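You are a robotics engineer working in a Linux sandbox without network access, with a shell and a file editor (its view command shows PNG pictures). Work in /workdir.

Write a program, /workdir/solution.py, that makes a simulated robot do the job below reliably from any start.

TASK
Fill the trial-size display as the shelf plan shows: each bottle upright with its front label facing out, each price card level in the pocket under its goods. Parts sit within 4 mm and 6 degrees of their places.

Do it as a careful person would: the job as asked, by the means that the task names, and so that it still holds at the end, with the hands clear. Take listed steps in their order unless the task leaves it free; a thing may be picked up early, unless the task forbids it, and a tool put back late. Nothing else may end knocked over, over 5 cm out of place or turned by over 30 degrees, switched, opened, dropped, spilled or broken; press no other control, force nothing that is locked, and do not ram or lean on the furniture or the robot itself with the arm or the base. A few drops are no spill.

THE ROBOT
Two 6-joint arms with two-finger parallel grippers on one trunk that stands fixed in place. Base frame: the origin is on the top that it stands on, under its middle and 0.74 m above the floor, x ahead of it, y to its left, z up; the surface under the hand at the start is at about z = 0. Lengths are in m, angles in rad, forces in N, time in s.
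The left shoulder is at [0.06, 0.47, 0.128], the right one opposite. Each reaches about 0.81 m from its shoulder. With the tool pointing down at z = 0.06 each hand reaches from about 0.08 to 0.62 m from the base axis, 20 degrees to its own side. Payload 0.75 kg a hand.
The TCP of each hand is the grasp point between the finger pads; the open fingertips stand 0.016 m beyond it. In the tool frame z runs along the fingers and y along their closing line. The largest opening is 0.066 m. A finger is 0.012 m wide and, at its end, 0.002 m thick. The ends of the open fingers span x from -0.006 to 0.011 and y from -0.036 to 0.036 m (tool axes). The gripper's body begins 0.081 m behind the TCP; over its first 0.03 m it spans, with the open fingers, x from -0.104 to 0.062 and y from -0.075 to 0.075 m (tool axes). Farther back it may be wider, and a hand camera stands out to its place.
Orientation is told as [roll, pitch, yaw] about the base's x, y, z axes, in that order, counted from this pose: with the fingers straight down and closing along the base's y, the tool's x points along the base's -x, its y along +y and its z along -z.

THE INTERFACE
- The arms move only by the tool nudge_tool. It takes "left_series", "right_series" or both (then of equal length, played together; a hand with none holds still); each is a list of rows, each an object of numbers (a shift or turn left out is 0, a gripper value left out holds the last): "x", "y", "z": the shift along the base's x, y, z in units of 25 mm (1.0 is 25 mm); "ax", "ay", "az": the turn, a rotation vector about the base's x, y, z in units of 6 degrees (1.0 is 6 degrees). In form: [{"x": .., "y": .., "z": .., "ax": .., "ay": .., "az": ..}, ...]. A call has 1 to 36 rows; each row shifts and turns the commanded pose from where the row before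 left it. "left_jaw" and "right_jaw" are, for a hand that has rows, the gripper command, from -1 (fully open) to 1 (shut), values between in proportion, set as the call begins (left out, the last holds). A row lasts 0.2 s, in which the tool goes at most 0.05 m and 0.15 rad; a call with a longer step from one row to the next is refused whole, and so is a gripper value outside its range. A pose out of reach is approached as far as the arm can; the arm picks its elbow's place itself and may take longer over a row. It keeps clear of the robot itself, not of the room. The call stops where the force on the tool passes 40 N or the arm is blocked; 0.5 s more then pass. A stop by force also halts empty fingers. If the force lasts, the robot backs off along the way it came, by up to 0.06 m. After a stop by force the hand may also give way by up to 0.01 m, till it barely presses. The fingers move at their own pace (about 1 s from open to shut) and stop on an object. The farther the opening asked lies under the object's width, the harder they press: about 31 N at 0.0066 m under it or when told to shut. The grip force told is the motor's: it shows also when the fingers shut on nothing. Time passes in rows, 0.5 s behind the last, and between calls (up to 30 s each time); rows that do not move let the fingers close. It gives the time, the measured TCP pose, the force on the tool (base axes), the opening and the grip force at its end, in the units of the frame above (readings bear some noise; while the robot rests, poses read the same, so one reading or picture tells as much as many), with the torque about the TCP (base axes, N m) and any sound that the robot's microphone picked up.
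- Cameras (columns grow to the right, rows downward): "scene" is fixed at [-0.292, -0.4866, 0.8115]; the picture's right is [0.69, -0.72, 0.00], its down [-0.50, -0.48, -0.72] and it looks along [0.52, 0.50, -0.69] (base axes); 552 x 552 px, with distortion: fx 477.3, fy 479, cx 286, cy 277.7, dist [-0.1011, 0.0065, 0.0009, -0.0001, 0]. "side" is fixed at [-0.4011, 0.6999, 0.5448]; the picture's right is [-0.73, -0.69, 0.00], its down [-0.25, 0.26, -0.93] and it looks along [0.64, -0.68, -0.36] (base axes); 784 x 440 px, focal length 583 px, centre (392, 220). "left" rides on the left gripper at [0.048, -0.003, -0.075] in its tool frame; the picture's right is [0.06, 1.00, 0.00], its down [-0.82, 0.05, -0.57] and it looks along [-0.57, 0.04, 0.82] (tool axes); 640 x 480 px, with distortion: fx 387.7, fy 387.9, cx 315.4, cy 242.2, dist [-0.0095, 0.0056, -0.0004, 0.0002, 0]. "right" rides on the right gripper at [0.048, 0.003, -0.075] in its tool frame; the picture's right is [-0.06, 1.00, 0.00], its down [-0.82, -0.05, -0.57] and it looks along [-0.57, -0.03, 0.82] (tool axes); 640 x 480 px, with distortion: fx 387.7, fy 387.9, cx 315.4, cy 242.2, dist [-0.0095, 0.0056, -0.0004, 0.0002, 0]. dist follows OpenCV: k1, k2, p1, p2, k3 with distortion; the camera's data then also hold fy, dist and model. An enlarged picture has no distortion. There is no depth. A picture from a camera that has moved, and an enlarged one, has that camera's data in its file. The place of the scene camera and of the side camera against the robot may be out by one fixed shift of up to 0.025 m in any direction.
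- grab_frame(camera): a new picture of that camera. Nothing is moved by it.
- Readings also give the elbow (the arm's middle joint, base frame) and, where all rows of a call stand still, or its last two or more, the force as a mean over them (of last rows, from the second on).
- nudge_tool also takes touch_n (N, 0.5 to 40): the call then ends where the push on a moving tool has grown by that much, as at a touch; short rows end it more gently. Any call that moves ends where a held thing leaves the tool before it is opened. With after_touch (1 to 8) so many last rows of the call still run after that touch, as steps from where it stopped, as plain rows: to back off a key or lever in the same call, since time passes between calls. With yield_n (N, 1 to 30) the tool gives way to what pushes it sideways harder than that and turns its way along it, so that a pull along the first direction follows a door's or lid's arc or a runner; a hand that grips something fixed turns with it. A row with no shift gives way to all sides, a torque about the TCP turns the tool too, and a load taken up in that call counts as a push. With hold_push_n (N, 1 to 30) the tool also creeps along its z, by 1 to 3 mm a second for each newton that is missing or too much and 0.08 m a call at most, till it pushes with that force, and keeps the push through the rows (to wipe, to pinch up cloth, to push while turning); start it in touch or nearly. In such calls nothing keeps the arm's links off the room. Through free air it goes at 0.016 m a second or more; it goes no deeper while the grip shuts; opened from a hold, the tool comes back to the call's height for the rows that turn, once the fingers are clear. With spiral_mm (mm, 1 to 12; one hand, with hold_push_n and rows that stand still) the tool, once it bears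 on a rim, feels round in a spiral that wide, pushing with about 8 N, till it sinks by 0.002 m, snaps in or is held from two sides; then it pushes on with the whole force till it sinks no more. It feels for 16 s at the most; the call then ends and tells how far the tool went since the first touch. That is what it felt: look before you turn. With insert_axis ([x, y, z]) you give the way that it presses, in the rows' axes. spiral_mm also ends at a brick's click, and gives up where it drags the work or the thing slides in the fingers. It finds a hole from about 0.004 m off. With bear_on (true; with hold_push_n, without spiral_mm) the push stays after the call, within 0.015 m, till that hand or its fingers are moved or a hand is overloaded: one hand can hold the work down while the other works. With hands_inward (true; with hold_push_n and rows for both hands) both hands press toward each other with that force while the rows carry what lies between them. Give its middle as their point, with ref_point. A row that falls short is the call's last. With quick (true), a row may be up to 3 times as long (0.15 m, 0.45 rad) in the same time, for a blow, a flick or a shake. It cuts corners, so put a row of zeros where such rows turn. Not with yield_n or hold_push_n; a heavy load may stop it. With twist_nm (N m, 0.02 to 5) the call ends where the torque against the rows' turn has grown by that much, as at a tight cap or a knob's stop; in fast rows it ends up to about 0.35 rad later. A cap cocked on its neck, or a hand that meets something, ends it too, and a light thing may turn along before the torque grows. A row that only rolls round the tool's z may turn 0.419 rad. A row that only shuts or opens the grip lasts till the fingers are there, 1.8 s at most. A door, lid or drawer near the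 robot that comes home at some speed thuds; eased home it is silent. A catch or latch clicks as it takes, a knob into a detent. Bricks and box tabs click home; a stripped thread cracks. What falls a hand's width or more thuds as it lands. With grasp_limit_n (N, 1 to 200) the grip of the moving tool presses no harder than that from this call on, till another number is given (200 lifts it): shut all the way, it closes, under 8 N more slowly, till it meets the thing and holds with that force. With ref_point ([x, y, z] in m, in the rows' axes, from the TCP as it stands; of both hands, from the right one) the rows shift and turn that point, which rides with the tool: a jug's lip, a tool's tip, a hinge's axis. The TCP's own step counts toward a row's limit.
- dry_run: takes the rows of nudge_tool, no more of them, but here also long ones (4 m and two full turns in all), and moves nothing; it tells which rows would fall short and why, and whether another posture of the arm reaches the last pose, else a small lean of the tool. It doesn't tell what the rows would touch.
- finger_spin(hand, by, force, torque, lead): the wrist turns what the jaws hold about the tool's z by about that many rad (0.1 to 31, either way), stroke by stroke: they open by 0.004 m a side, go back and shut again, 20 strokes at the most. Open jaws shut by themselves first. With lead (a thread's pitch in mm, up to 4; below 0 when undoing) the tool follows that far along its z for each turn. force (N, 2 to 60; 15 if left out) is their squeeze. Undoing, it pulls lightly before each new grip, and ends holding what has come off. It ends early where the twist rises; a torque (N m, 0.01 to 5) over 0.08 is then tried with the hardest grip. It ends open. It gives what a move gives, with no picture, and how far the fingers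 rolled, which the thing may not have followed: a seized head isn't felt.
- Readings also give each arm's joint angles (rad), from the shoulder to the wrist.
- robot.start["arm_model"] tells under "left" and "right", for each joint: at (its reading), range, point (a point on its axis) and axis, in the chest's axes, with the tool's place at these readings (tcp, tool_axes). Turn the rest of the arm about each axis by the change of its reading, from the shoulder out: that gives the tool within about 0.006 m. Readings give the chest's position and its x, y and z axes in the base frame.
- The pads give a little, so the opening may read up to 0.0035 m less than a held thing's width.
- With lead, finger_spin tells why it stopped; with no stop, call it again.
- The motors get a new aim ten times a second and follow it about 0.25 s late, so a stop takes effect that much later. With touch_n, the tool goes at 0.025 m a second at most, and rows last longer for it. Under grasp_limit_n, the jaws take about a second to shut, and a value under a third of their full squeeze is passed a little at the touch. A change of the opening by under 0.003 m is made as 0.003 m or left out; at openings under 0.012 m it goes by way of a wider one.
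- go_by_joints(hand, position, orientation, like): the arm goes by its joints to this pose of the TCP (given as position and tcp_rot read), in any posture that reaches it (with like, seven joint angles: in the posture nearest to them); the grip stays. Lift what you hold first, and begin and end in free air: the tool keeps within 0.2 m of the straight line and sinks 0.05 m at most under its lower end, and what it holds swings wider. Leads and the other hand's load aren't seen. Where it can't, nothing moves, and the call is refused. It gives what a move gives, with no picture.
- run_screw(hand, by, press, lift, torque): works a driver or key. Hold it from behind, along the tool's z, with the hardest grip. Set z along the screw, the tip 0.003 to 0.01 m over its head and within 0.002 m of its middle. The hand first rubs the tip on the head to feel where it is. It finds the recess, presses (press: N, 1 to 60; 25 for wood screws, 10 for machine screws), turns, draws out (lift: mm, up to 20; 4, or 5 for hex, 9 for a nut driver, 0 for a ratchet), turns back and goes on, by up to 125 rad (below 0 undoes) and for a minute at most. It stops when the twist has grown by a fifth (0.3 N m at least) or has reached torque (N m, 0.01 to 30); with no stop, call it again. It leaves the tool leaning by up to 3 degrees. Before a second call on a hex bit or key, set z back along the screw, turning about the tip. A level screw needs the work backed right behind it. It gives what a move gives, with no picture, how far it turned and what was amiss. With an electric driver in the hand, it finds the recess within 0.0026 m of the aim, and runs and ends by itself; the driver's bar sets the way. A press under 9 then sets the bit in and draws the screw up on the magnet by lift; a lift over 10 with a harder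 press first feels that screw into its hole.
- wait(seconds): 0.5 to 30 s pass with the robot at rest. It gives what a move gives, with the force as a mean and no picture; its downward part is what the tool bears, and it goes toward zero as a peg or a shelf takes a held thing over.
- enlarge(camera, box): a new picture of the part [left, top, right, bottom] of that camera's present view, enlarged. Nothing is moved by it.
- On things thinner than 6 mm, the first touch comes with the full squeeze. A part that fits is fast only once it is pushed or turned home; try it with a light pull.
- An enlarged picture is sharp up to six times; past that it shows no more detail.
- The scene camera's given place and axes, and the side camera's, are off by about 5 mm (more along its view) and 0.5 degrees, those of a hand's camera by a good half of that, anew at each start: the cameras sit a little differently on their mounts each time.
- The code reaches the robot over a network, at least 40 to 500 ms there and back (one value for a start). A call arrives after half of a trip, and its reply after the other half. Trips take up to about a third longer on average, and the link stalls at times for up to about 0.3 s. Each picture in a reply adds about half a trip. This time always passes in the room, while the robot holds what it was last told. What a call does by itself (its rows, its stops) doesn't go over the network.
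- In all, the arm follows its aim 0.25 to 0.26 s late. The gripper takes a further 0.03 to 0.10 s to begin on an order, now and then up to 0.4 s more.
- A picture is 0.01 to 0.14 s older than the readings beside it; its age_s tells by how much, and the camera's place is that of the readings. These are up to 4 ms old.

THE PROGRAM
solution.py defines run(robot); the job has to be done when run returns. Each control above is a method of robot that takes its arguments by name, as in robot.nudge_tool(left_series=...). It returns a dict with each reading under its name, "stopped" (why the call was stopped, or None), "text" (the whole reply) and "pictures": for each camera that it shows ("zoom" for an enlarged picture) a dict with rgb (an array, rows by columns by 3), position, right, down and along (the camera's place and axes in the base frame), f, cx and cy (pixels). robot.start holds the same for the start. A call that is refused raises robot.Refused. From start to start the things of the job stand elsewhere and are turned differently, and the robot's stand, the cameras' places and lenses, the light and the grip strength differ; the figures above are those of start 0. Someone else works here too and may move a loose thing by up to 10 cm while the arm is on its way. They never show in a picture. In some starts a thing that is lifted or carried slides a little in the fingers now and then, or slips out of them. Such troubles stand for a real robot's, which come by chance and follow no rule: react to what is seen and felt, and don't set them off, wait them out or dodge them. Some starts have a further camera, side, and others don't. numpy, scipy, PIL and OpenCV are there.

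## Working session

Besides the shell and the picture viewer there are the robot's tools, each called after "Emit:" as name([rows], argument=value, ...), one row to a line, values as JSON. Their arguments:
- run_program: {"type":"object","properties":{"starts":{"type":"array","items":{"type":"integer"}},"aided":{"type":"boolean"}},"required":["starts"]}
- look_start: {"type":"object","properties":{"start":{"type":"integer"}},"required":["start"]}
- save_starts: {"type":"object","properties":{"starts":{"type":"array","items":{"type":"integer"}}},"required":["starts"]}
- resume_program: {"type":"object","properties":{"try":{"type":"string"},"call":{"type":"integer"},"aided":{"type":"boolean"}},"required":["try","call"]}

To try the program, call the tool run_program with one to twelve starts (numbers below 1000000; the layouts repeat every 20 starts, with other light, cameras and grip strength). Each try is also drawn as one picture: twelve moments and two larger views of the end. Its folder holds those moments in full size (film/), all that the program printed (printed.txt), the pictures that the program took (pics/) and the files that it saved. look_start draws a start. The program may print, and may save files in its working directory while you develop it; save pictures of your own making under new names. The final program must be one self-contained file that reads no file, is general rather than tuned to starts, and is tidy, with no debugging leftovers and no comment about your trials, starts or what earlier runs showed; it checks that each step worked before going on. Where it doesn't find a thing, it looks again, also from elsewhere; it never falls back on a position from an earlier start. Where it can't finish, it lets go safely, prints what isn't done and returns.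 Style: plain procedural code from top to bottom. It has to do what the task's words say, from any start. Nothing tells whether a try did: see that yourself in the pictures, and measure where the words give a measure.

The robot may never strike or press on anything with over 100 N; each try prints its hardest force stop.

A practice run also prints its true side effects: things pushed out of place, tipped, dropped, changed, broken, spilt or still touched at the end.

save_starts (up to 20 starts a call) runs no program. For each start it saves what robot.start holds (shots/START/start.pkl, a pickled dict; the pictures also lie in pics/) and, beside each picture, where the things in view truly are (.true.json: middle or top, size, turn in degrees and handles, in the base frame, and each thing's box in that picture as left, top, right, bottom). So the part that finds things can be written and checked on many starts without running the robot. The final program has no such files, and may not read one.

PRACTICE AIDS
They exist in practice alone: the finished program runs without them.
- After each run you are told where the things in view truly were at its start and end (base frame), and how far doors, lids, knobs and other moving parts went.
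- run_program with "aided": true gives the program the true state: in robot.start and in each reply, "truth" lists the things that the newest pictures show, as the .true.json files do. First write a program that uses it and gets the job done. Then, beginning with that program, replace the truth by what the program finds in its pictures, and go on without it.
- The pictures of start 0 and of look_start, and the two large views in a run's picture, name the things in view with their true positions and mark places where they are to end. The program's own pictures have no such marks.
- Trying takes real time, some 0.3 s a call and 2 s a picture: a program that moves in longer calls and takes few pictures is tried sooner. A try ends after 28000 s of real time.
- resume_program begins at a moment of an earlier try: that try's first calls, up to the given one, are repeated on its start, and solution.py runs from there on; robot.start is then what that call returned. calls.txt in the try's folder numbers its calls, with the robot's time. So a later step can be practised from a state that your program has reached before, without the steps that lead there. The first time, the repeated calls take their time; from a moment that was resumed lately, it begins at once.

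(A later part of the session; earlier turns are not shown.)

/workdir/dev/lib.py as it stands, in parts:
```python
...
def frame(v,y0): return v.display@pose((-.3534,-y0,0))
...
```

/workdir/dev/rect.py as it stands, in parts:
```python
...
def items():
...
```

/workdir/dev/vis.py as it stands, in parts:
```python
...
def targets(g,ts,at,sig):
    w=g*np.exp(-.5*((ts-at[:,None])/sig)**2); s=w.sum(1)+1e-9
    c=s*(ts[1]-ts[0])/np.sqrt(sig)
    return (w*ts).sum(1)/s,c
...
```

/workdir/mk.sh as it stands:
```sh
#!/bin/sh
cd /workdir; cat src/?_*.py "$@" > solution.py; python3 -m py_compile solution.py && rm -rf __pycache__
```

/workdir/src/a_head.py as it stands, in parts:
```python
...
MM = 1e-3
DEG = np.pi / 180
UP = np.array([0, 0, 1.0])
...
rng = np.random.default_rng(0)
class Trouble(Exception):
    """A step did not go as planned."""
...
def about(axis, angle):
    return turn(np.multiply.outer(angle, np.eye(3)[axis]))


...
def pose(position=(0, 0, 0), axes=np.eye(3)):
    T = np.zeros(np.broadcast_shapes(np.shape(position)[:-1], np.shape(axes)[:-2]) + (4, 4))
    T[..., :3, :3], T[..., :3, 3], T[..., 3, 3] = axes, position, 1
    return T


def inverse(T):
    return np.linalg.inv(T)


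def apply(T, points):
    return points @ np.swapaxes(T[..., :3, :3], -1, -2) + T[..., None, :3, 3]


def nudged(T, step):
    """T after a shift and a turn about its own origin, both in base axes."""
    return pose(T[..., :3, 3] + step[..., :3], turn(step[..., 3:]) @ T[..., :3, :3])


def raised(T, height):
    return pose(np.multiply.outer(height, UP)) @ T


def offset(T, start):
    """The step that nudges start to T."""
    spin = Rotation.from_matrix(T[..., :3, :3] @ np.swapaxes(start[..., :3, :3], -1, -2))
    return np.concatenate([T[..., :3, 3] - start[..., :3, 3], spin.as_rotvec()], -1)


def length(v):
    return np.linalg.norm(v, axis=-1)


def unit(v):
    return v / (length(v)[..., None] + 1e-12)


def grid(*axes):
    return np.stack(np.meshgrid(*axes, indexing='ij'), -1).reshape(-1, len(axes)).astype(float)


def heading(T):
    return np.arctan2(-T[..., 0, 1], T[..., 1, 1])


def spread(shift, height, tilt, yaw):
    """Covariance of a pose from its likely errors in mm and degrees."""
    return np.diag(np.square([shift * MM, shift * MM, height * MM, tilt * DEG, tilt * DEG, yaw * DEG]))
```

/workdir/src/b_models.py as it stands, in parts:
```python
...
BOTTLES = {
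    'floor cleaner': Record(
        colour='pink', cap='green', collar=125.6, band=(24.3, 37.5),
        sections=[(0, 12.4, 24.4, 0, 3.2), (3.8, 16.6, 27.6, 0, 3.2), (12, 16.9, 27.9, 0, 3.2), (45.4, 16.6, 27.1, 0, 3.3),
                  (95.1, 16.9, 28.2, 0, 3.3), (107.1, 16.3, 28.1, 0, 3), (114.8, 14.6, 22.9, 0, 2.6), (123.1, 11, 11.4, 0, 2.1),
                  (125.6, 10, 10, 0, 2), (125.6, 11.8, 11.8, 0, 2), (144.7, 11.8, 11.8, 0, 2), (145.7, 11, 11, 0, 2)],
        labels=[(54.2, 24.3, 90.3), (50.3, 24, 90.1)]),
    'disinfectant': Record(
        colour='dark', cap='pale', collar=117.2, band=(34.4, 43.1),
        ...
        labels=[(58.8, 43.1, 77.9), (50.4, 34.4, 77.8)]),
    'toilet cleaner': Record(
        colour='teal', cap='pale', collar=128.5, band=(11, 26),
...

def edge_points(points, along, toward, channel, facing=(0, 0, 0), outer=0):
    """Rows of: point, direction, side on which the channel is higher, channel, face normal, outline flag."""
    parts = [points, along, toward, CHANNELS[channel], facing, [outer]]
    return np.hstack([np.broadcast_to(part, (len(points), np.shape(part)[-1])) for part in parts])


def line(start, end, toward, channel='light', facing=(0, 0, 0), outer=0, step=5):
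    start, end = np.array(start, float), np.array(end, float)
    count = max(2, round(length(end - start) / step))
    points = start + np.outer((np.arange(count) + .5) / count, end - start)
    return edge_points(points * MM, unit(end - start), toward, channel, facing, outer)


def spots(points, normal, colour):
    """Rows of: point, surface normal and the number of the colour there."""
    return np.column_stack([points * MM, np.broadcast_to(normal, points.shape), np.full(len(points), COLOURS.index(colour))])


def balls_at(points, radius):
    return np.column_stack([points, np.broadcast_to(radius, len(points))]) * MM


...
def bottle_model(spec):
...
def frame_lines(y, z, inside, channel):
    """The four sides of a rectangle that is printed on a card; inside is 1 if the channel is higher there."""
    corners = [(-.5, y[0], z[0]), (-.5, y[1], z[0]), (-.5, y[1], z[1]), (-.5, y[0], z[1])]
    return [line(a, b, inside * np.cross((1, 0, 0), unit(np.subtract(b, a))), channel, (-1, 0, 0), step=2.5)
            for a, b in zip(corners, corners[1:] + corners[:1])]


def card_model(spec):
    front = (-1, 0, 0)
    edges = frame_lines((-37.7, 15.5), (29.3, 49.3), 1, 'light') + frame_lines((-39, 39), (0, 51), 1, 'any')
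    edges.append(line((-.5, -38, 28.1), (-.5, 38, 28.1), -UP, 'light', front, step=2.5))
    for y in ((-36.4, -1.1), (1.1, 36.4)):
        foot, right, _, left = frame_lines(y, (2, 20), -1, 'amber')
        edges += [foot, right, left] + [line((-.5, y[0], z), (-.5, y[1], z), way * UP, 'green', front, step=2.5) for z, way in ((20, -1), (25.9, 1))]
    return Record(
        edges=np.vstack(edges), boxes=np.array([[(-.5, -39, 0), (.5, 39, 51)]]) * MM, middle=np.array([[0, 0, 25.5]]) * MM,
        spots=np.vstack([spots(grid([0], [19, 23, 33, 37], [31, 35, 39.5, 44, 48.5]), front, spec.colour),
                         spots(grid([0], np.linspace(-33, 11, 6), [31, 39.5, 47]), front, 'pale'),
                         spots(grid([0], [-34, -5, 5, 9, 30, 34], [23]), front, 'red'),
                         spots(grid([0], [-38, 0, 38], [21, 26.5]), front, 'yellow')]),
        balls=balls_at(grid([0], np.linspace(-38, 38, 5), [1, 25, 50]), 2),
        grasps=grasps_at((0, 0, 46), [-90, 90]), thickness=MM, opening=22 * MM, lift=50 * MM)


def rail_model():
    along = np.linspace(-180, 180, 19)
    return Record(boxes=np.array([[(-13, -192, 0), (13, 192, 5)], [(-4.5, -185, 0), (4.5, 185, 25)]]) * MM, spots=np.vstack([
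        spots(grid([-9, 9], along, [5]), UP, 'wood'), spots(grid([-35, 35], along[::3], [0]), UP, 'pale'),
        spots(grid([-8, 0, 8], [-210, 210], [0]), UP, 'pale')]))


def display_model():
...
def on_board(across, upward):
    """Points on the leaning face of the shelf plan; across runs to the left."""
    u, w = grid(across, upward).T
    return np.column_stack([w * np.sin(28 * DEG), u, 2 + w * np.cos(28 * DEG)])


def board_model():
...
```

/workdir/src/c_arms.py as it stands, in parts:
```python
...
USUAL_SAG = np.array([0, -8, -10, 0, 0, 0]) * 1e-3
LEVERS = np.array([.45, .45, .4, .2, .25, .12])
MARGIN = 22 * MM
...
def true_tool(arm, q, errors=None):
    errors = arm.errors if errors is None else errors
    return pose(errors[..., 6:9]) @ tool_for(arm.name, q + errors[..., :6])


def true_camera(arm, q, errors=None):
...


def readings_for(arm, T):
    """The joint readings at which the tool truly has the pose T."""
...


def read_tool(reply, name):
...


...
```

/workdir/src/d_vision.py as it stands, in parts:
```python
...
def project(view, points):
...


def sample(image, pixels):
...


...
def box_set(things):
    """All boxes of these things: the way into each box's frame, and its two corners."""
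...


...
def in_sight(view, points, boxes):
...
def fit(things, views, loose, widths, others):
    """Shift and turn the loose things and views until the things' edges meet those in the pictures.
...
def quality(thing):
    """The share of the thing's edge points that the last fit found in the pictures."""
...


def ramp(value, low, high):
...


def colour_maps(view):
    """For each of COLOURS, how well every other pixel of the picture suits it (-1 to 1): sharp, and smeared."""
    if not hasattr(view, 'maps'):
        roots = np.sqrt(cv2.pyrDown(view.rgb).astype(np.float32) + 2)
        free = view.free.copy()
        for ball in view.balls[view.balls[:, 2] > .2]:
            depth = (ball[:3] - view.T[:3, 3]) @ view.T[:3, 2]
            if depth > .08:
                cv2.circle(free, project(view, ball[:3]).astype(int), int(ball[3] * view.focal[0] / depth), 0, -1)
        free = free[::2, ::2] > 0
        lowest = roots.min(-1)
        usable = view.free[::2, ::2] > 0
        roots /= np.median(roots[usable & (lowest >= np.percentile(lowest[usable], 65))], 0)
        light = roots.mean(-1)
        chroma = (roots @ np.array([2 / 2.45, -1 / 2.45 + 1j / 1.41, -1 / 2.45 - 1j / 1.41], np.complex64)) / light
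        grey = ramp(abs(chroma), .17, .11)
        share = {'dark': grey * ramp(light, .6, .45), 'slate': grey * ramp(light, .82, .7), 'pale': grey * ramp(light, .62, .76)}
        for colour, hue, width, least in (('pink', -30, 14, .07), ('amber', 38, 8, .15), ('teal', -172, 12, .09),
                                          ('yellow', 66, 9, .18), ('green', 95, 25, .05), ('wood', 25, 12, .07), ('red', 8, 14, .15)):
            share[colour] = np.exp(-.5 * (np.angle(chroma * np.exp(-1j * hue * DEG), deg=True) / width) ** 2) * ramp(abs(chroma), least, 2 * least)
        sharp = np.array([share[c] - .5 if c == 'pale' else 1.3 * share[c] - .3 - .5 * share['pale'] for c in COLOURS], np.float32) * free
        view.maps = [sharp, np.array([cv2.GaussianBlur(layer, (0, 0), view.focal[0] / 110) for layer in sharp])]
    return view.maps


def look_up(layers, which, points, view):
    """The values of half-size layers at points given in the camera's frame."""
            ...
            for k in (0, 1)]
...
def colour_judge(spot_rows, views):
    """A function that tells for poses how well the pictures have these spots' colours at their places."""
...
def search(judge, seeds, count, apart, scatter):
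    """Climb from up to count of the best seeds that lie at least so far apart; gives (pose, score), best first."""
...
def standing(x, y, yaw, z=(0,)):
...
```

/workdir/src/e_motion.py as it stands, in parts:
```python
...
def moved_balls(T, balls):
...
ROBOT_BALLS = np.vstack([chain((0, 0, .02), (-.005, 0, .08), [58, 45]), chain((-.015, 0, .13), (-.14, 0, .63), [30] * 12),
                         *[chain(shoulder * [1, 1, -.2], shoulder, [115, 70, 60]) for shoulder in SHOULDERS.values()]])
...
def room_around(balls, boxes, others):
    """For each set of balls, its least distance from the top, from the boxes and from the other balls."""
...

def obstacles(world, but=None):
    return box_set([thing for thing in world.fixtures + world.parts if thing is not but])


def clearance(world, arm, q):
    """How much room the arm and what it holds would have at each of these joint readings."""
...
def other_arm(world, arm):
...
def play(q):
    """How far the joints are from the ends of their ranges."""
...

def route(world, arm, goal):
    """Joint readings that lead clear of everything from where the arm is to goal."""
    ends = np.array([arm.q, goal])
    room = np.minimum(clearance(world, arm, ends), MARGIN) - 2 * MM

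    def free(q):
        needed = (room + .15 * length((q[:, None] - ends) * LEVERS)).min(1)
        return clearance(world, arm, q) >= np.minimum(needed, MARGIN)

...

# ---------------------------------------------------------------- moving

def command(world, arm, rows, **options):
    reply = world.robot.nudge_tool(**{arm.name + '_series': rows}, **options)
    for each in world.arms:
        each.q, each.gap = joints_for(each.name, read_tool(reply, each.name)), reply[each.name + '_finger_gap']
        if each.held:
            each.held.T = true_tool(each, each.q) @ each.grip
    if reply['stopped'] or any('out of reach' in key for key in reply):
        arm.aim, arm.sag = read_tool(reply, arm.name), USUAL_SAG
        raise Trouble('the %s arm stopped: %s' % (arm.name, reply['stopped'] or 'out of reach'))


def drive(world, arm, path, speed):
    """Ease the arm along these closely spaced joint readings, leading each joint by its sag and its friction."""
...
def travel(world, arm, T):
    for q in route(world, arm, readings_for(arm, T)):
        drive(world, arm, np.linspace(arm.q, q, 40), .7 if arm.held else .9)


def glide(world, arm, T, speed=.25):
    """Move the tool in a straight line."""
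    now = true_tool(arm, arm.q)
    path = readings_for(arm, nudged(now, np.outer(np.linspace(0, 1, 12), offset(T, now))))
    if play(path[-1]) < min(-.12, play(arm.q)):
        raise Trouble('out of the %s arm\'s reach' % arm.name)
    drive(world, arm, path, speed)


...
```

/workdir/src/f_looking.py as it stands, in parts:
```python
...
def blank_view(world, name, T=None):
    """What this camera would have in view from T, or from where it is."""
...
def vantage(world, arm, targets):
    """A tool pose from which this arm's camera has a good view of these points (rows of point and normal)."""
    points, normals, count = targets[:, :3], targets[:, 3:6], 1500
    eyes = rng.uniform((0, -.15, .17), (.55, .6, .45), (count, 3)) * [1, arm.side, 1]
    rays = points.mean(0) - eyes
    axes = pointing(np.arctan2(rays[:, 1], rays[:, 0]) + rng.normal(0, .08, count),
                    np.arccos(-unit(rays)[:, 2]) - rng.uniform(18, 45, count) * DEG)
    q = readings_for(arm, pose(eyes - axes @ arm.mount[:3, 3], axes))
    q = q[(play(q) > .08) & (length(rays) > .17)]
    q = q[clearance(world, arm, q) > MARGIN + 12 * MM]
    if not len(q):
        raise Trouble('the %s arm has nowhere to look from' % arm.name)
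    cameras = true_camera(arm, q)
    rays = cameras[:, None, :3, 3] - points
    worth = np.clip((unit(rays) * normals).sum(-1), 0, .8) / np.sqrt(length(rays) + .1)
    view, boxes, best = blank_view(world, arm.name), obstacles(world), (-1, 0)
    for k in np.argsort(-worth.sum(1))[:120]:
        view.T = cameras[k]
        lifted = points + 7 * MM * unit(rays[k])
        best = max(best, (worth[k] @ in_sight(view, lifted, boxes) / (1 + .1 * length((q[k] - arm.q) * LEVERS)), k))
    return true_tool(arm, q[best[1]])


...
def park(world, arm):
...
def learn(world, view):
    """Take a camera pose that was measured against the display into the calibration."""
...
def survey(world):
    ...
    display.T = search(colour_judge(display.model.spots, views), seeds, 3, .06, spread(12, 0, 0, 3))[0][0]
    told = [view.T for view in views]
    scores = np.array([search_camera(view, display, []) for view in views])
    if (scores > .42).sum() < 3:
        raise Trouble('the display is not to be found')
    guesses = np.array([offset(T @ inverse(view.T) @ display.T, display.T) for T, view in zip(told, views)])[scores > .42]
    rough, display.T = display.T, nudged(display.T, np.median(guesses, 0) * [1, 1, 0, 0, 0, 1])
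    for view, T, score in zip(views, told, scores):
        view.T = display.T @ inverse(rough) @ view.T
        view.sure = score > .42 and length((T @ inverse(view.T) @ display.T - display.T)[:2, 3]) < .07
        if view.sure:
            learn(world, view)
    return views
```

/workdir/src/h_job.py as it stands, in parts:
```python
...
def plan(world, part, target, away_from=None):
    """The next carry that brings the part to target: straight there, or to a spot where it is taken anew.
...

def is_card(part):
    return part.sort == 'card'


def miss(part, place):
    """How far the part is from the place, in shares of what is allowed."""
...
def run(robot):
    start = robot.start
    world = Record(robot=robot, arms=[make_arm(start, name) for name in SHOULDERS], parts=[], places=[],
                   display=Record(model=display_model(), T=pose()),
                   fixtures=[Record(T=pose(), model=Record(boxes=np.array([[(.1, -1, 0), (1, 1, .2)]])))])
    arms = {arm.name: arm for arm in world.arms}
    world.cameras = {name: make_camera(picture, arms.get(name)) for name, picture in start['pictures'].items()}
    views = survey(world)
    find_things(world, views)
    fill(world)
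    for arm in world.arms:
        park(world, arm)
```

```bash
cd /workdir && python3 - <<'E'
import re
def sub(f,a,b,n=1):
    s=open(f).read(); assert a in s,(f,a); open(f,'w').write(s.replace(a,b) if n==0 else s.replace(a,b,n))
f='src/b_models.py'
s=open(f).read()
i=s.index("    'disinfectant': Record("); j=s.index("    'toilet cleaner': Record("); blk=s[i:j]; s=s[:i]+s[j:]
k=s.index("}\n\n\ndef edge_points"); s=s[:k]+blk+s[k:]; open(f,'w').write(s)
sub(f,"""    edges = frame_lines((-37.7, 15.5), (29.3, 49.3), 1, 'light') + frame_lines((-39, 39), (0, 51), 1, 'any')
""","""    foot, right, _, left = frame_lines((-39, 39), (0, 51), 1, 'any')
    edges = [foot, right, left] + frame_lines((-37.7, 15.5), (29.3, 49.3), 1, 'light')
    edges += [line((x, -39, 51), (x, 39, 51), (-x * 2, 0, 0), 'light', UP, step=3) for x in (-.5, .5)]
""")
sub(f,"thickness=MM, opening=22 * MM, lift=50 * MM)","thickness=MM, opening=17 * MM, lift=50 * MM)")
sub(f,"""    return Record(boxes=np.array([[(-13, -192, 0), (13, 192, 5)], [(-4.5, -185, 0), (4.5, 185, 25)]]) * MM,""","""    return Record(boxes=np.array([[(-13, -192, 0), (13, 192, 5)], [(-4.5, -185, 0), (-1.5, 185, 25)], [(2.5, -185, 0), (4.5, 185, 25)]]) * MM,""")
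f='src/d_vision.py'
sub(f,"'dark': grey * ramp(light, .6, .45)","'dark': grey * ramp(light, .7, .52)")
f='src/e_motion.py'
s=open(f).read()
i=s.index("def route("); j=s.index("# ---------------------------------------------------------------- moving")
s=s[:i]+'''def joint_line(start, end):
    return np.linspace(start, end, int(length((end - start) * LEVERS) / .012) + 3)


def route(world, arm, goal):
    """Joint readings that lead clear of everything from where the arm is to goal, as roomily as can be found."""
    ends = np.array([arm.q, goal])
    room = np.minimum(clearance(world, arm, ends), MARGIN) - 2 * MM

    def free(q):
        needed = (room + widening * length((q[:, None] - ends) * LEVERS)).min(1)
        return clearance(world, arm, q) >= np.minimum(needed, margin)

    for margin, widening, count, scatter in ((MARGIN, .15, 120, .04), (MARGIN, .1, 400, .08), (.8 * MARGIN, .04, 900, .12),
                                             (.5 * MARGIN, .02, 1200, .08), (.3 * MARGIN, 0, 1500, .14)):
        if free(joint_line(*ends)).all():
            return [goal]
        between = true_tool(arm, ends[0] + np.clip(rng.uniform(-.3, 1.3, (count, 1)), 0, 1) * (goal - ends[0]))
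        between = nudged(between, (rng.normal(size=(count, 6)) * [.7, .7, .7, 1, 1, 2] + [0, 0, 1.2, 0, 0, 0]) * scatter)
        above = [raised(true_tool(arm, end), np.arange(.02, .2, .02)) for end in ends]
        nodes = readings_for(arm, np.vstack([*above, between]))
        nodes = nodes[play(nodes) > 0]
        nodes = np.vstack([ends, nodes[free(nodes)]])
        costs = (length((nodes[:, None] - nodes) * LEVERS) + .06) ** 1.3
        tested = {}
        for _ in range(200):
            distances, previous = dijkstra(costs, indices=1, return_predecessors=True)
            if distances[0] > 100:
                break
            way = [0]
            while way[-1] != 1:
                way.append(previous[way[-1]])
            for a, b in zip(way, way[1:]):
                if (a, b) not in tested:
                    tested[a, b] = free(joint_line(nodes[a], nodes[b])).all()
                if not tested[a, b]:
                    costs[a, b] = costs[b, a] = 1000
                    break
            else:
                return nodes[way[1:]]
    raise Trouble('no free way for the %s arm' % arm.name)


'''+s[j:]
open(f,'w').write(s)
sub(f,"""        drive(world, arm, np.linspace(arm.q, q, 40), .7 if arm.held else .9)""","""        path = np.linspace(arm.q, q, 40)
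        drive(world, arm, path, np.clip(clearance(world, arm, path).min() / .035, .3, .7 if arm.held else .9))""")
sub(f,"""    if reply['stopped'] or any('out of reach' in key for key in reply):
        arm.aim, arm.sag = read_tool(reply, arm.name), USUAL_SAG
        raise Trouble('the %s arm stopped: %s' % (arm.name, reply['stopped'] or 'out of reach'))""",
"""    if reply['stopped'] or any('out of reach' in key for key in reply):
        arm.aim, arm.sag = read_tool(reply, arm.name), USUAL_SAG
        raise Trouble('the %s arm stopped: %s' % (arm.name, reply['stopped'] or 'out of reach'))""")
sub(f,"def obstacles(world, but=None):\n    return box_set([thing for thing in world.fixtures + world.parts if thing is not but])",
"def solids(world, but=None):\n    return [thing for thing in world.fixtures + world.parts if thing is not but]\n\n\ndef obstacles(world, but=None):\n    return box_set(solids(world, but) + world.no_go)")
f='src/f_looking.py'
sub(f,"""        now = true_tool(arm, arm.q)
        glide(world, arm, raised(now, max(.3 - now[2, 3], 0)), .7)
""","")
sub(f,"view, boxes, best = blank_view(world, arm.name), obstacles(world), (-1, 0)","view, boxes, best = blank_view(world, arm.name), box_set(solids(world)), (-1, 0)")
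sub(f,"""        view.T = display.T @ inverse(rough) @ view.T
        view.sure = score > .42 and length((T @ inverse(view.T) @ display.T - display.T)[:2, 3]) < .07
        if view.sure:
            learn(world, view)
    return views""","""        view.T = display.T @ inverse(rough) @ view.T
        view.sure = score > .42 and length((T @ inverse(view.T) @ display.T - display.T)[:2, 3]) < .07
        if view.sure:
            learn(world, view)
    for view in views:
        camera = world.cameras[view.name]
        if view.sure:
            view.covariance = view.covariance + spread(.5, .5, .05, .05)
        elif camera.arm:
            view.T, view.covariance = true_camera(camera.arm, view.q), 4 * camera.covariance
        else:
            del world.cameras[view.name]
    return [view for view in views if view.name in world.cameras]
""")
E
cat > src/g_parts.py <<'E'


# ---------------------------------------------------------------- finding and measuring the parts

def is_card(part):
    return part.sort == 'card'


def middle_of(part):
    return apply(part.T, part.model.middle)[0]


def surface_of(thing, count=36):
    """Rows of point, normal and colour, spread over the thing, in the base frame."""
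    rows = thing.model.spots[::len(thing.model.spots) // count + 1]
    return np.hstack([apply(thing.T, rows[:, :3]), rows[:, 3:6] @ thing.T[:3, :3].T, rows[:, 6:]])


def shown(rows, view, boxes):
    """Which of these rows of point and normal face the camera and are in its sight."""
    return ((unit(view.T[:3, 3] - rows[:, :3]) * rows[:, 3:6]).sum(1) > .2) & in_sight(view, rows[:, :3], boxes)


def colour_score(thing, views, boxes):
    """How well the pictures have the thing's colours where it should show, and at how many of its spots."""
    rows = surface_of(thing, 200)
    values = np.concatenate([look_up(colour_maps(view)[0], seen[:, 6].astype(int), apply(inverse(view.T), seen[:, :3]), view)
                             for view in views for seen in [rows[shown(rows, view, boxes)]]])
    return values.sum() / (np.count_nonzero(values) + 8), np.count_nonzero(values)


def front_out(bottle, views, boxes):
    """How surely a bottle's front label is on the side where its pose has it; below 0 for the other way round."""
    evidence, axis = 0, bottle.T[:3, 2]
    for view in views:
        for sign, (band, field) in zip((1, -1), bottle.model.bands):
            band, field = apply(bottle.T, band), apply(bottle.T, field)
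            ray = view.T[:3, 3] - band.mean(0)
            normals = unit(np.cross(np.gradient(band.reshape(4, -1, 3), axis=1).reshape(-1, 3), axis))
            facing = normals @ unit(ray) * np.sign(((band - middle_of(bottle)) * normals).sum(1))
            seen = (facing > .3) & in_sight(view, band, boxes) & in_sight(view, field, boxes)
            if seen.sum() > 7:
                dark, light = [sample(view.rgb, project(view, points[None, seen])).mean() for points in (band, field)]
                sharpness = min(view.focal[0] / length(ray) * facing[seen].mean() / 700, 1)
                evidence += sign * seen.mean() * sharpness * np.clip((.7 - dark / (light + 1)) / .2, -1, 1)
    return evidence


def refit(world, part, views, start, expected, covariance):
    """A stand-in for the part, fitted to the pictures from the pose start on, and scored by how well it suits them."""
    others = solids(world, part)
    boxes = box_set(others)
    for view in views:
        colour_maps(view)
    found = Record(model=part.model, T=start, views=[Record(**vars(view)) for view in views])
    fit([found], found.views, [(found, expected, covariance)] + [(view, view.T, view.covariance) for view in found.views],
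        (5, 3, 2, 1.3, .8), others)
    found.colours = colour_score(found, found.views, boxes)[0]
    found.front = 0 if is_card(part) else front_out(found, found.views, boxes)
    found.score = quality(found) + .5 * found.colours + .1 * np.tanh(found.front)
    if not has_room(world, part, found.T[None])[0]:
        found.score = 0
    return found


def has_room(world, part, poses):
    """In which of these poses the part would not be inside something else."""
    core = balls_at([(0, 0, 40)] if is_card(part) else [(0, 0, 25), (0, 0, 80)], 0)
    return room_around(moved_balls(poses, core), box_set(solids(world, part)), ROBOT_BALLS) > (0 if is_card(part) else 11 * MM)


def at_rest(part, T):
    """How far a part at rest may be from the pose T in which it was roughly found."""
    return spread(4, 2, 3, 2) if is_card(part) else spread(8, .7, .5, 12) if T[2, 2] > .97 else spread(8, 2, 15, 10)


def best_of(findings):
    return max(findings, key=lambda found: found.score, default=Record(score=0))


def hunt(world, part, views, seeds, count, scatter):
    """The most convincing pose of the part that the pictures offer near these seeds."""
    best = best_of([])
    for T, colours in search(colour_judge(part.model.spots, views), seeds[has_room(world, part, seeds)], count, .04, scatter):
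        if colours > max(best.score - .7, 0):
            starts = [T] if is_card(part) else [T, T @ pose(axes=about(2, np.pi))]
            best = best_of([best] + [refit(world, part, views, start, start, at_rest(part, start)) for start in starts])
    return best


def lying(part, x, y):
    """Poses in which the bottle lies on the top with its middle on this grid."""
    depth, width, _ = part.model.boxes[0, 1]
    rolls = np.arange(0, 180, 45) * DEG if width - depth < MM else [0]
    rests = [pose(depth * UP, about(1, np.pi / 2) @ about(2, roll)) @ pose(-part.model.middle[0]) for roll in rolls]
    return np.vstack([standing(x, y, np.arange(0, 360, 20) * DEG) @ rest for rest in rests])


def find_part(world, part, views, near=None):
    """Look for a card along its rail, or for a bottle, standing or lying, all over the top or round near."""
    if is_card(part):
        seeds = world.rail.T @ standing([-.006, 0, .006], np.arange(-.19, .19, .004), [0], [.005])
        return hunt(world, part, views, seeds, 2, spread(3, 1, 0, 1))
    low, high = ((.03, -.56), (.63, .56)) if near is None else (near[:2] - .14, near[:2] + .14)
    x, y = [np.arange(a, b, .012) for a, b in zip(low, high)]
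    found = hunt(world, part, views, standing(x, y, np.arange(0, 180, 30) * DEG), 6, spread(7, 0, 0, 12))
    if found.score < PLAIN:
        found = best_of([found, hunt(world, part, views, lying(part, x[::2], y[::2]), 6, spread(10, 0, 0, 8))])
    return found


CONVINCING, PLAIN = .5, .75


def set_right(world, view):
    """Correct the view's pose by the display, if enough of that shows in it."""
    display, told, covariance = world.display, view.T, view.covariance
    fit([display], [view], [(view, told, covariance)], [3, 2, 1.3, .8, .5], solids(world))
    if display.support[0, 1] < 40 or quality(display) < .45:
        view.T, view.covariance = told, covariance
    elif display.support[0, 1] > 120 and world.cameras[view.name].arm:
        learn(world, view)
    view.covariance = view.covariance + spread(.25, .25, .03, .03)
    return view


def look_at(world, arm, targets, radius=.2):
    """A picture of these points from a good place for this arm's camera."""
    park(world, other_arm(world, arm))
    travel(world, arm, vantage(world, arm, targets))
    return set_right(world, take(world, arm.name, targets[:, :3].mean(0), radius))


def read_plan(world, views):
    """The kinds of goods from left to right, by the colours of the bottles drawn on the plan."""
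    board = world.board
    drawings = [on_board(lane + np.array([0, 12, 24]), [92, 97, 102, 160, 166]) for lane in board.model.lanes]
    suits = np.array([[colour_judge(spots(points, board.model.normal, spec.colour), views)(board.T[None], False)[0]
                       for spec in BOTTLES.values()] for points in drawings])
    second, best = sorted(permutations(range(4)), key=lambda order: suits[range(4), order].sum())[-2:]
    clear = suits[range(4), best].sum() - suits[range(4), second].sum() > .5
    return [list(BOTTLES)[k] for k in best] if clear else None


def find_fixture(model, views, x, y, scatter):
    seeds = standing(x, y, np.arange(-30, 31, 3) * DEG)
    return Record(model=model, T=search(colour_judge(model.spots, views), seeds, 3, .05, scatter)[0][0])


def find_missing(world, views, sort):
    for part in [part for part in world.missing if part.sort == sort]:
        found = find_part(world, part, views)
        if found.score > CONVINCING:
            part.T = found.T
            world.parts.append(part)
            world.missing = [other for other in world.missing if other is not part]


def find_things(world, views):
    """Find the plan, the rail and the parts, and work out each part's place."""
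    across = np.arange(-.4, .45, .015)
    world.board = find_fixture(board_model(), views, np.arange(.3, .65, .015), across, spread(10, 0, 0, 3))
    world.rail = find_fixture(rail_model(), views, np.arange(.05, .5, .008), across, spread(8, 0, 0, 1.5))
    world.fixtures = [world.display, world.board, world.rail]
    for kind, spec in BOTTLES.items():
        for sort, model in [('card', card_model(spec))] + [('bottle', bottle_model(spec))] * 2:
            world.missing.append(Record(name=kind + ' ' + sort, kind=kind, sort=sort, model=model))
    find_missing(world, views, 'bottle')
    rail = world.rail.T @ pose((0, 0, .04))
    faces = np.hstack([apply(rail, grid([0], np.linspace(-.18, .18, 13), [0])), np.tile(-rail[:3, 0], (13, 1))])
    close = []
    for attempt in range(4):
        for arm in world.arms:
            close.append(look_at(world, arm, faces[faces[:, 1] * arm.side > rail[1, 3] * arm.side - .07]))
        find_missing(world, close, 'card')
        if not world.missing:
            break
        for arm in world.arms:
            x, y = rng.uniform((.1, .1), (.55, .35))
            views.append(look_at(world, arm, np.c_[grid([x - .05, x + .05], arm.side * (y + np.array([-.08, 0, .08])), [.05]), np.tile(UP, (6, 1))], 1))
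        find_missing(world, views + close, 'bottle')
    kinds = read_plan(world, views + close) or read_plan(world, [look_at(world, arm, surface_of(world.board), .3) for arm in world.arms])
    if not kinds:
        raise Trouble('the shelf plan cannot be read')
    for kind, y in zip(kinds, (135, 45, -45, -135)):
        for row, (sort, x, z) in enumerate((('card', -72.7, 11.3), ('bottle', 43.9, 71.2), ('bottle', -24.1, 41))):
            world.places.append(Record(sort=sort, kind=kind, row=row, T=world.display.T @ pose(np.array([x, y, z]) * MM), part=None, tries=0))
    sides = [part.T[1, 3] for part in world.parts]
    world.span = min(sides), max(sides)
    world.no_go = [Record(T=world.display.T, model=Record(boxes=np.array(NO_GO) * MM))]


# Round the display, in mm: its clear pockets, the wall behind it and the strip on the right where other work stands.
NO_GO = [[(-77, -180, 0), (-68, 180, 41)], [(320, -900, 0), (600, 900, 900)], [(-500, -900, 0), (500, -405, 100)]]
E
python3 - <<'E'
import re
f='/workdir/src/h_job.py'; s=open(f).read()
s=s.replace("def is_card(part):\n    return part.sort == 'card'\n\n\n","")
s=s.replace("""parts=[], places=[],
                   display=Record(model=display_model(), T=pose()),
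                   fixtures=[Record(""","""parts=[], missing=[], places=[],
                   display=Record(model=display_model(), T=pose()), fixtures=[],
                   no_go=[Record(""")
open(f,'w').write(s)
E
cat > dev/only_find.py <<'E'


def fill(world):
    for p in world.parts: note(p.name, p.T[:3, 3] * 1e3, '%.0f' % (heading(p.T) / DEG))
    note([p.kind for p in world.places[::3]], [p.name for p in world.missing])
E
cat > dev/dbg.py <<'E'


# ======== development hooks
import pickle, sys, time, traceback
LOG = []
DBG = Record(truth={}, n=0, t0=time.process_time(), time=0, out=open('log.txt', 'w'), tag='')
np.set_printoptions(linewidth=200, suppress=True, precision=1)
U6 = np.array([1e3] * 3 + [57.3] * 3)
def note(*a): print('%.0f' % DBG.time, *a, file=DBG.out, flush=True)
_print = print
def print(*a, **k):
    _print(*a, **k)
    if not k: note('PRINT', *a)
class Spy:
    def __init__(s, robot): s.robot, s.start = robot, robot.start; s.keep(robot.start)
    def keep(s, r):
        DBG.last = r; DBG.time = r.get('time', DBG.time); DBG.calls = getattr(DBG, 'calls', -1) + 1
        if r.get('pictures'): DBG.now = r.get('truth') or []
        for k in r:
            if 'sound' in k or 'heard' in k: note('SOUND', k, r[k])
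        if r.get('stopped') or any('reach' in k for k in r): note('STOP call', DBG.calls, r.get('stopped'), [(k, r[k]) for k in r if 'reach' in k or 'force' in k])
    def __getattr__(s, name):
        def call(**k):
            r = getattr(s.robot, name)(**k); s.keep(r); return r
        return call
_take = take
def take(world, name, middle=None, radius=0):
    v = _take(world, name, middle, radius); DBG.n += 1; v.n = DBG.n; v.truth = DBG.now; DBG.world = world
    cv2.imwrite('im%03d.jpg' % DBG.n, v.rgb[..., ::-1], [1, 95])
    LOG.append(dict(n=DBG.n, name=name, T=v.T, focal=v.focal, centre=v.centre, balls=v.balls, covariance=v.covariance, q=getattr(v, 'q', None), time=DBG.time,
                    free=np.packbits(v.free), truth=DBG.now, tag=DBG.tag, display=world.display.T, call=DBG.calls, view=v,
                    arms={a.name: dict(q=a.q, gap=a.gap, errors=a.errors, mount=a.mount, held=a.held and a.held.name) for a in world.arms},
                    parts=[(p.sort, p.kind, p.T) for p in world.parts], fixtures=[f.T for f in world.fixtures]))
    flush(30)
    return v
def flush(keep):
    for d in LOG[:len(LOG) - keep]:
        if 'view' in d: v = d.pop('view'); d.update(T1=v.T, cov1=v.covariance)
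_settle = settle
def settle(world, arm, T, *a):
    c = DBG.calls; m0 = offset(true_tool(arm, arm.q), T) * U6; _settle(world, arm, T, *a)
    note('      settle', DBG.calls - c, m0, offset(true_tool(arm, arm.q), T) * U6, DBG.last.get(arm.name + '_contact_force'))
_set_fingers = set_fingers
def set_fingers(world, arm, gap):
    _set_fingers(world, arm, gap); note('      fingers %.1f -> %.1f' % (gap * 1e3, arm.gap * 1e3), DBG.last[arm.name + '_gripper_force'])
_choose = choose
def choose(world, places):
    t = time.process_time(); c, p = _choose(world, places)
    if c:
        G = c.target @ c.grasp
        note('CARRY call', DBG.calls, c.part.name, c.arm.name, 'cost %.1f' % c.cost, c.part.T[:3, 3] * 1e3, '->', c.target[:3, 3] * 1e3, 'az %.0f pitch %.0f' % (heading(G) / DEG, np.arctan2(-G[2, 0], -G[2, 2]) / DEG), 'cpu %.1f' % (time.process_time() - t))
    else: note('NO CARRY', p.sort, p.kind, p.row)
    return c, p
_find_part = find_part
def find_part(world, part, views, near=None):
    t = time.process_time(); f = _find_part(world, part, views, near)
    note('  find', part.name, near is not None, describe(world, part, f, views), 'cpu %.1f' % (time.process_time() - t)); return f
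def describe(world, part, f, views):
    if not hasattr(f, 'T'): return 'nothing'
    s = 'im%d-%d score %.2f q %.2f col %.2f front %.1f at %s %.0f tilt %.0f' % (views[0].n, views[-1].n, f.score, quality(f), f.colours, f.front, f.T[:3, 3] * 1e3, heading(f.T) / DEG, np.arccos(min(f.T[2, 2], 1)) / DEG)
    if not hasattr(DBG, 'y0'):
        ys = [t['centre'][1] - dy for d in LOG[:12] for t in d['truth'] for k, dy in (('disinfectant price', .138), ('bathroom cleaner price', .046), ('floor cleaner price', -.046), ('toilet cleaner price', -.138)) if k in t['name']]
        if ys: DBG.y0 = np.median(ys)
    ts = [t for v in views for t in v.truth if part.kind in t['name'] and part.sort in t['name']]
    if ts and hasattr(DBG, 'y0'):
        F = world.display.T @ pose((-.3534, -DBG.y0, -.001)); mid = (inverse(F) @ f.T @ pose(part.model.middle[0]))
        t = min(ts, key=lambda t: length(mid[:3, 3] - t['centre']))
        s += ' | err %s yaw %.0f truetilt %d' % ((mid[:3, 3] - t['centre']) * 1e3, (heading(mid) / DEG - t['yaw'] - 90 + 180) % 360 - 180, t['tilt'])
    return s
_run = run
def run(robot):
    try: _run(Spy(robot))
    except Exception: traceback.print_exc(file=sys.stdout)
    flush(0); pickle.dump(LOG, open('log.pkl', 'wb')); print('cpu %.0f' % (time.process_time() - DBG.t0), 'pics', DBG.n, 'calls', DBG.calls, 'time', DBG.time)
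E
./mk.sh dev/dbg.py dev/only_find.py
```

```text
(no output)
```

Emit:
run_program(starts=[20,25,27,37], aided=true)

```text
start 20: the program ran to its end; ended at 291 s after 84 calls; force stops 0; side effects: none; picture: runs/011_start20/film.png
truly, at the start (base frame, m): trial floor cleaner bottle middle [0.073, -0.242, 0.073], turned 119.0 degrees; trial floor cleaner bottle middle [0.37, 0.285, 0.073], turned 94.0 degrees; trial floor cleaner price card middle [0.202, -0.066, 0.031], turned -90.0 degrees; trial disinfectant bottle middle [0.191, 0.272, 0.066], turned 12.0 degrees; trial disinfectant bottle middle [0.458, -0.311, 0.066], turned 177.0 degrees; trial disinfectant price card middle [0.202, 0.118, 0.031], turned -90.0 degrees; trial toilet cleaner bottle middle [0.369, -0.335, 0.075], turned -107.0 degrees; trial toilet cleaner bottle middle [0.3, 0.245, 0.075], turned -74.0 degrees; trial toilet cleaner price card middle [0.202, -0.158, 0.031], turned -90.0 degrees; trial bathroom cleaner bottle middle [0.238, -0.175, 0.073], turned 92.0 degrees; trial bathroom cleaner bottle middle [0.471, 0.286, 0.073], turned -152.0 degrees; trial bathroom cleaner price card middle [0.202, 0.026, 0.031], turned -90.0 degrees; lavender tester bottle middle [0.3, -0.455, 0.046], turned -78.0 degrees; sandal tester bottle middle [0.22, -0.455, 0.046], turned -82.0 degrees; shelf plan middle [0.612, -0.023, 0.133], turned -90.0 degrees; lime tester bottle middle [0.38, -0.455, 0.046], turned -110.0 degrees
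truly, at the end (base frame, m): trial floor cleaner bottle middle [0.073, -0.242, 0.073], turned 119.0 degrees; trial floor cleaner bottle middle [0.37, 0.285, 0.073], turned 94.0 degrees; trial floor cleaner price card middle [0.202, -0.066, 0.031], turned -90.0 degrees; trial disinfectant bottle middle [0.191, 0.272, 0.066], turned 12.0 degrees; trial disinfectant bottle middle [0.458, -0.311, 0.066], turned 177.0 degrees; trial disinfectant price card middle [0.202, 0.118, 0.031], turned -90.0 degrees; trial toilet cleaner bottle middle [0.369, -0.335, 0.075], turned -107.0 degrees; trial toilet cleaner bottle middle [0.3, 0.245, 0.075], turned -74.0 degrees; trial toilet cleaner price card middle [0.202, -0.158, 0.031], turned -90.0 degrees; trial bathroom cleaner bottle middle [0.238, -0.175, 0.073], turned 92.0 degrees; trial bathroom cleaner bottle middle [0.471, 0.286, 0.073], turned -152.0 degrees; trial bathroom cleaner price card middle [0.202, 0.026, 0.031], turned -90.0 degrees; sandal tester bottle middle [0.22, -0.455, 0.046], turned -82.0 degrees; green spray cap middle [0.235, -0.53, 0.013], turned -90.0 degrees; lavender tester bottle middle [0.3, -0.455, 0.046], turned -78.0 degrees; orange spray cap middle [0.295, -0.53, 0.013], turned -90.0 degrees
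cpu 25 pics 24 calls 84 time 290.9

start 25: the program ran to its end; ended at 291 s after 66 calls; force stops 0; side effects: none; picture: runs/011_start25/film.png
truly, at the start (base frame, m): trial floor cleaner bottle middle [0.266, -0.212, 0.073], turned -68.0 degrees; trial floor cleaner bottle middle [0.382, 0.424, 0.073], turned -113.0 degrees; trial floor cleaner price card middle [0.202, 0.084, 0.031], turned -90.0 degrees; trial disinfectant bottle middle [0.224, 0.352, 0.023], turned 18.0 degrees; trial disinfectant bottle middle [0.481, -0.186, 0.066], turned 179.0 degrees; trial disinfectant price card middle [0.202, 0.268, 0.031], turned -90.0 degrees; trial toilet cleaner bottle middle [0.391, -0.091, 0.075], turned -109.0 degrees; trial toilet cleaner bottle middle [0.285, 0.387, 0.075], turned -91.0 degrees; trial toilet cleaner price card middle [0.202, -0.008, 0.031], turned -90.0 degrees; trial bathroom cleaner bottle middle [0.322, -0.11, 0.073], turned -6.0 degrees; trial bathroom cleaner bottle middle [0.471, 0.42, 0.073], turned -14.0 degrees; trial bathroom cleaner price card middle [0.202, 0.176, 0.031], turned -90.0 degrees; lavender tester bottle middle [0.3, -0.305, 0.046], turned -78.0 degrees; sandal tester bottle middle [0.22, -0.305, 0.046], turned -82.0 degrees; shelf plan middle [0.571, 0.137, 0.133], turned -80.0 degrees; lime tester bottle middle [0.38, -0.305, 0.046], turned -110.0 degrees
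truly, at the end (base frame, m): trial floor cleaner bottle middle [0.266, -0.212, 0.073], turned -68.0 degrees; trial floor cleaner bottle middle [0.382, 0.424, 0.073], turned -113.0 degrees; trial floor cleaner price card middle [0.202, 0.084, 0.031], turned -90.0 degrees; trial disinfectant bottle middle [0.224, 0.352, 0.023], turned 18.0 degrees; trial disinfectant bottle middle [0.481, -0.186, 0.066], turned 179.0 degrees; trial disinfectant price card middle [0.202, 0.268, 0.031], turned -90.0 degrees; trial toilet cleaner bottle middle [0.391, -0.091, 0.075], turned -109.0 degrees; trial toilet cleaner bottle middle [0.285, 0.387, 0.075], turned -91.0 degrees; trial toilet cleaner price card middle [0.202, -0.008, 0.031], turned -90.0 degrees; trial bathroom cleaner bottle middle [0.322, -0.11, 0.073], turned -6.0 degrees; trial bathroom cleaner bottle middle [0.471, 0.42, 0.073], turned -14.0 degrees; trial bathroom cleaner price card middle [0.202, 0.176, 0.031], turned -90.0 degrees; tester card middle [0.201, -0.56, 0.033], turned -90.0 degrees; green spray cap middle [0.235, -0.38, 0.013], turned -90.0 degrees; sandal tester bottle middle [0.22, -0.305, 0.046], turned -82.0 degrees; orange spray cap middle [0.295, -0.38, 0.013], turned -90.0 degrees
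cpu 31 pics 24 calls 66 time 290.9

start 27: the program ran to its end; ended at 86 s after 22 calls; force stops 0; side effects: none; picture: runs/011_start27/film.png
truly, at the start (base frame, m): trial floor cleaner bottle middle [0.166, -0.202, 0.073], turned -82.0 degrees; trial floor cleaner bottle middle [0.361, 0.336, 0.073], turned 104.0 degrees; trial floor cleaner price card middle [0.202, 0.034, 0.031], turned -90.0 degrees; trial disinfectant bottle middle [0.251, 0.221, 0.066], turned 42.0 degrees; trial disinfectant bottle middle [0.46, -0.224, 0.066], turned 165.0 degrees; trial toilet cleaner bottle middle [0.374, -0.206, 0.075], turned -146.0 degrees; trial toilet cleaner bottle middle [0.284, 0.369, 0.075], turned -81.0 degrees; trial toilet cleaner price card middle [0.202, -0.058, 0.031], turned -90.0 degrees; trial bathroom cleaner bottle middle [0.244, -0.192, 0.073], turned 83.0 degrees; trial bathroom cleaner bottle middle [0.485, 0.392, 0.073], turned -154.0 degrees; trial bathroom cleaner price card middle [0.202, 0.126, 0.031], turned -90.0 degrees; shelf plan middle [0.596, 0.08, 0.133], turned -94.0 degrees; lavender tester bottle middle [0.3, -0.355, 0.046], turned -78.0 degrees; sandal tester bottle middle [0.22, -0.355, 0.046], turned -82.0 degrees; lime tester bottle middle [0.38, -0.355, 0.046], turned -110.0 degrees; orange spray cap middle [0.295, -0.43, 0.013], turned -90.0 degrees
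truly, at the end (base frame, m): trial floor cleaner bottle middle [0.166, -0.202, 0.073], turned -82.0 degrees; trial floor cleaner bottle middle [0.361, 0.336, 0.073], turned 104.0 degrees; trial floor cleaner price card middle [0.202, 0.034, 0.031], turned -90.0 degrees; trial disinfectant bottle middle [0.251, 0.221, 0.066], turned 42.0 degrees; trial disinfectant bottle middle [0.46, -0.224, 0.066], turned 165.0 degrees; trial disinfectant price card middle [0.202, 0.218, 0.031], turned -90.0 degrees; trial toilet cleaner bottle middle [0.374, -0.206, 0.075], turned -146.0 degrees; trial toilet cleaner bottle middle [0.284, 0.369, 0.075], turned -81.0 degrees; trial toilet cleaner price card middle [0.202, -0.058, 0.031], turned -90.0 degrees; trial bathroom cleaner bottle middle [0.244, -0.192, 0.073], turned 83.0 degrees; trial bathroom cleaner bottle middle [0.485, 0.392, 0.073], turned -154.0 degrees; trial bathroom cleaner price card middle [0.202, 0.126, 0.031], turned -90.0 degrees; tester card middle [0.201, -0.61, 0.033], turned -90.0 degrees; sandal tester bottle middle [0.22, -0.355, 0.046], turned -82.0 degrees; green spray cap middle [0.235, -0.43, 0.013], turned -90.0 degrees; orange spray cap middle [0.295, -0.43, 0.013], turned -90.0 degrees
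cpu 23 pics 10 calls 22 time 85.7

start 37: the program ran to its end; ended at 344 s after 81 calls; force stops 0; side effects: none; picture: runs/011_start37/film.png
truly, at the start (base frame, m): trial floor cleaner bottle middle [0.145, -0.008, 0.073], turned -59.0 degrees; trial floor cleaner bottle middle [0.389, 0.417, 0.073], turned -126.0 degrees; trial floor cleaner price card middle [0.202, 0.134, 0.031], turned -90.0 degrees; trial disinfectant bottle middle [0.23, 0.439, 0.023], turned 151.0 degrees; trial disinfectant bottle middle [0.541, -0.087, 0.066], turned 97.0 degrees; trial disinfectant price card middle [0.202, 0.318, 0.031], turned -90.0 degrees; trial toilet cleaner bottle middle [0.37, -0.131, 0.075], turned -106.0 degrees; trial toilet cleaner bottle middle [0.307, 0.452, 0.075], turned 100.0 degrees; trial toilet cleaner price card middle [0.202, 0.042, 0.031], turned -90.0 degrees; trial bathroom cleaner bottle middle [0.278, -0.041, 0.073], turned 103.0 degrees; trial bathroom cleaner bottle middle [0.499, 0.476, 0.073], turned -136.0 degrees; trial bathroom cleaner price card middle [0.202, 0.226, 0.031], turned -90.0 degrees; tester leaflet middle [0.534, -0.51, 0.133], turned -90.0 degrees; shelf plan middle [0.56, 0.184, 0.133], turned -95.0 degrees; orange spray cap middle [0.295, -0.33, 0.013], turned -90.0 degrees; purple spray cap middle [0.355, -0.33, 0.013], turned -90.0 degrees
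truly, at the end (base frame, m): trial floor cleaner bottle middle [0.145, -0.008, 0.073], turned -59.0 degrees; trial floor cleaner bottle middle [0.389, 0.417, 0.073], turned -126.0 degrees; trial floor cleaner price card middle [0.202, 0.134, 0.031], turned -90.0 degrees; trial disinfectant bottle middle [0.23, 0.439, 0.023], turned 151.0 degrees; trial disinfectant bottle middle [0.541, -0.087, 0.066], turned 97.0 degrees; trial disinfectant price card middle [0.202, 0.318, 0.031], turned -90.0 degrees; trial toilet cleaner bottle middle [0.37, -0.131, 0.075], turned -106.0 degrees; trial toilet cleaner bottle middle [0.307, 0.452, 0.075], turned 100.0 degrees; trial toilet cleaner price card middle [0.202, 0.042, 0.031], turned -90.0 degrees; trial bathroom cleaner bottle middle [0.278, -0.041, 0.073], turned 103.0 degrees; trial bathroom cleaner bottle middle [0.499, 0.476, 0.073], turned -136.0 degrees; trial bathroom cleaner price card middle [0.202, 0.226, 0.031], turned -90.0 degrees; tester card middle [0.201, -0.51, 0.033], turned -90.0 degrees; green spray cap middle [0.235, -0.33, 0.013], turned -90.0 degrees; sandal tester bottle middle [0.22, -0.255, 0.046], turned -82.0 degrees; orange spray cap middle [0.295, -0.33, 0.013], turned -90.0 degrees
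cpu 90 pics 24 calls 81 time 344.0
```

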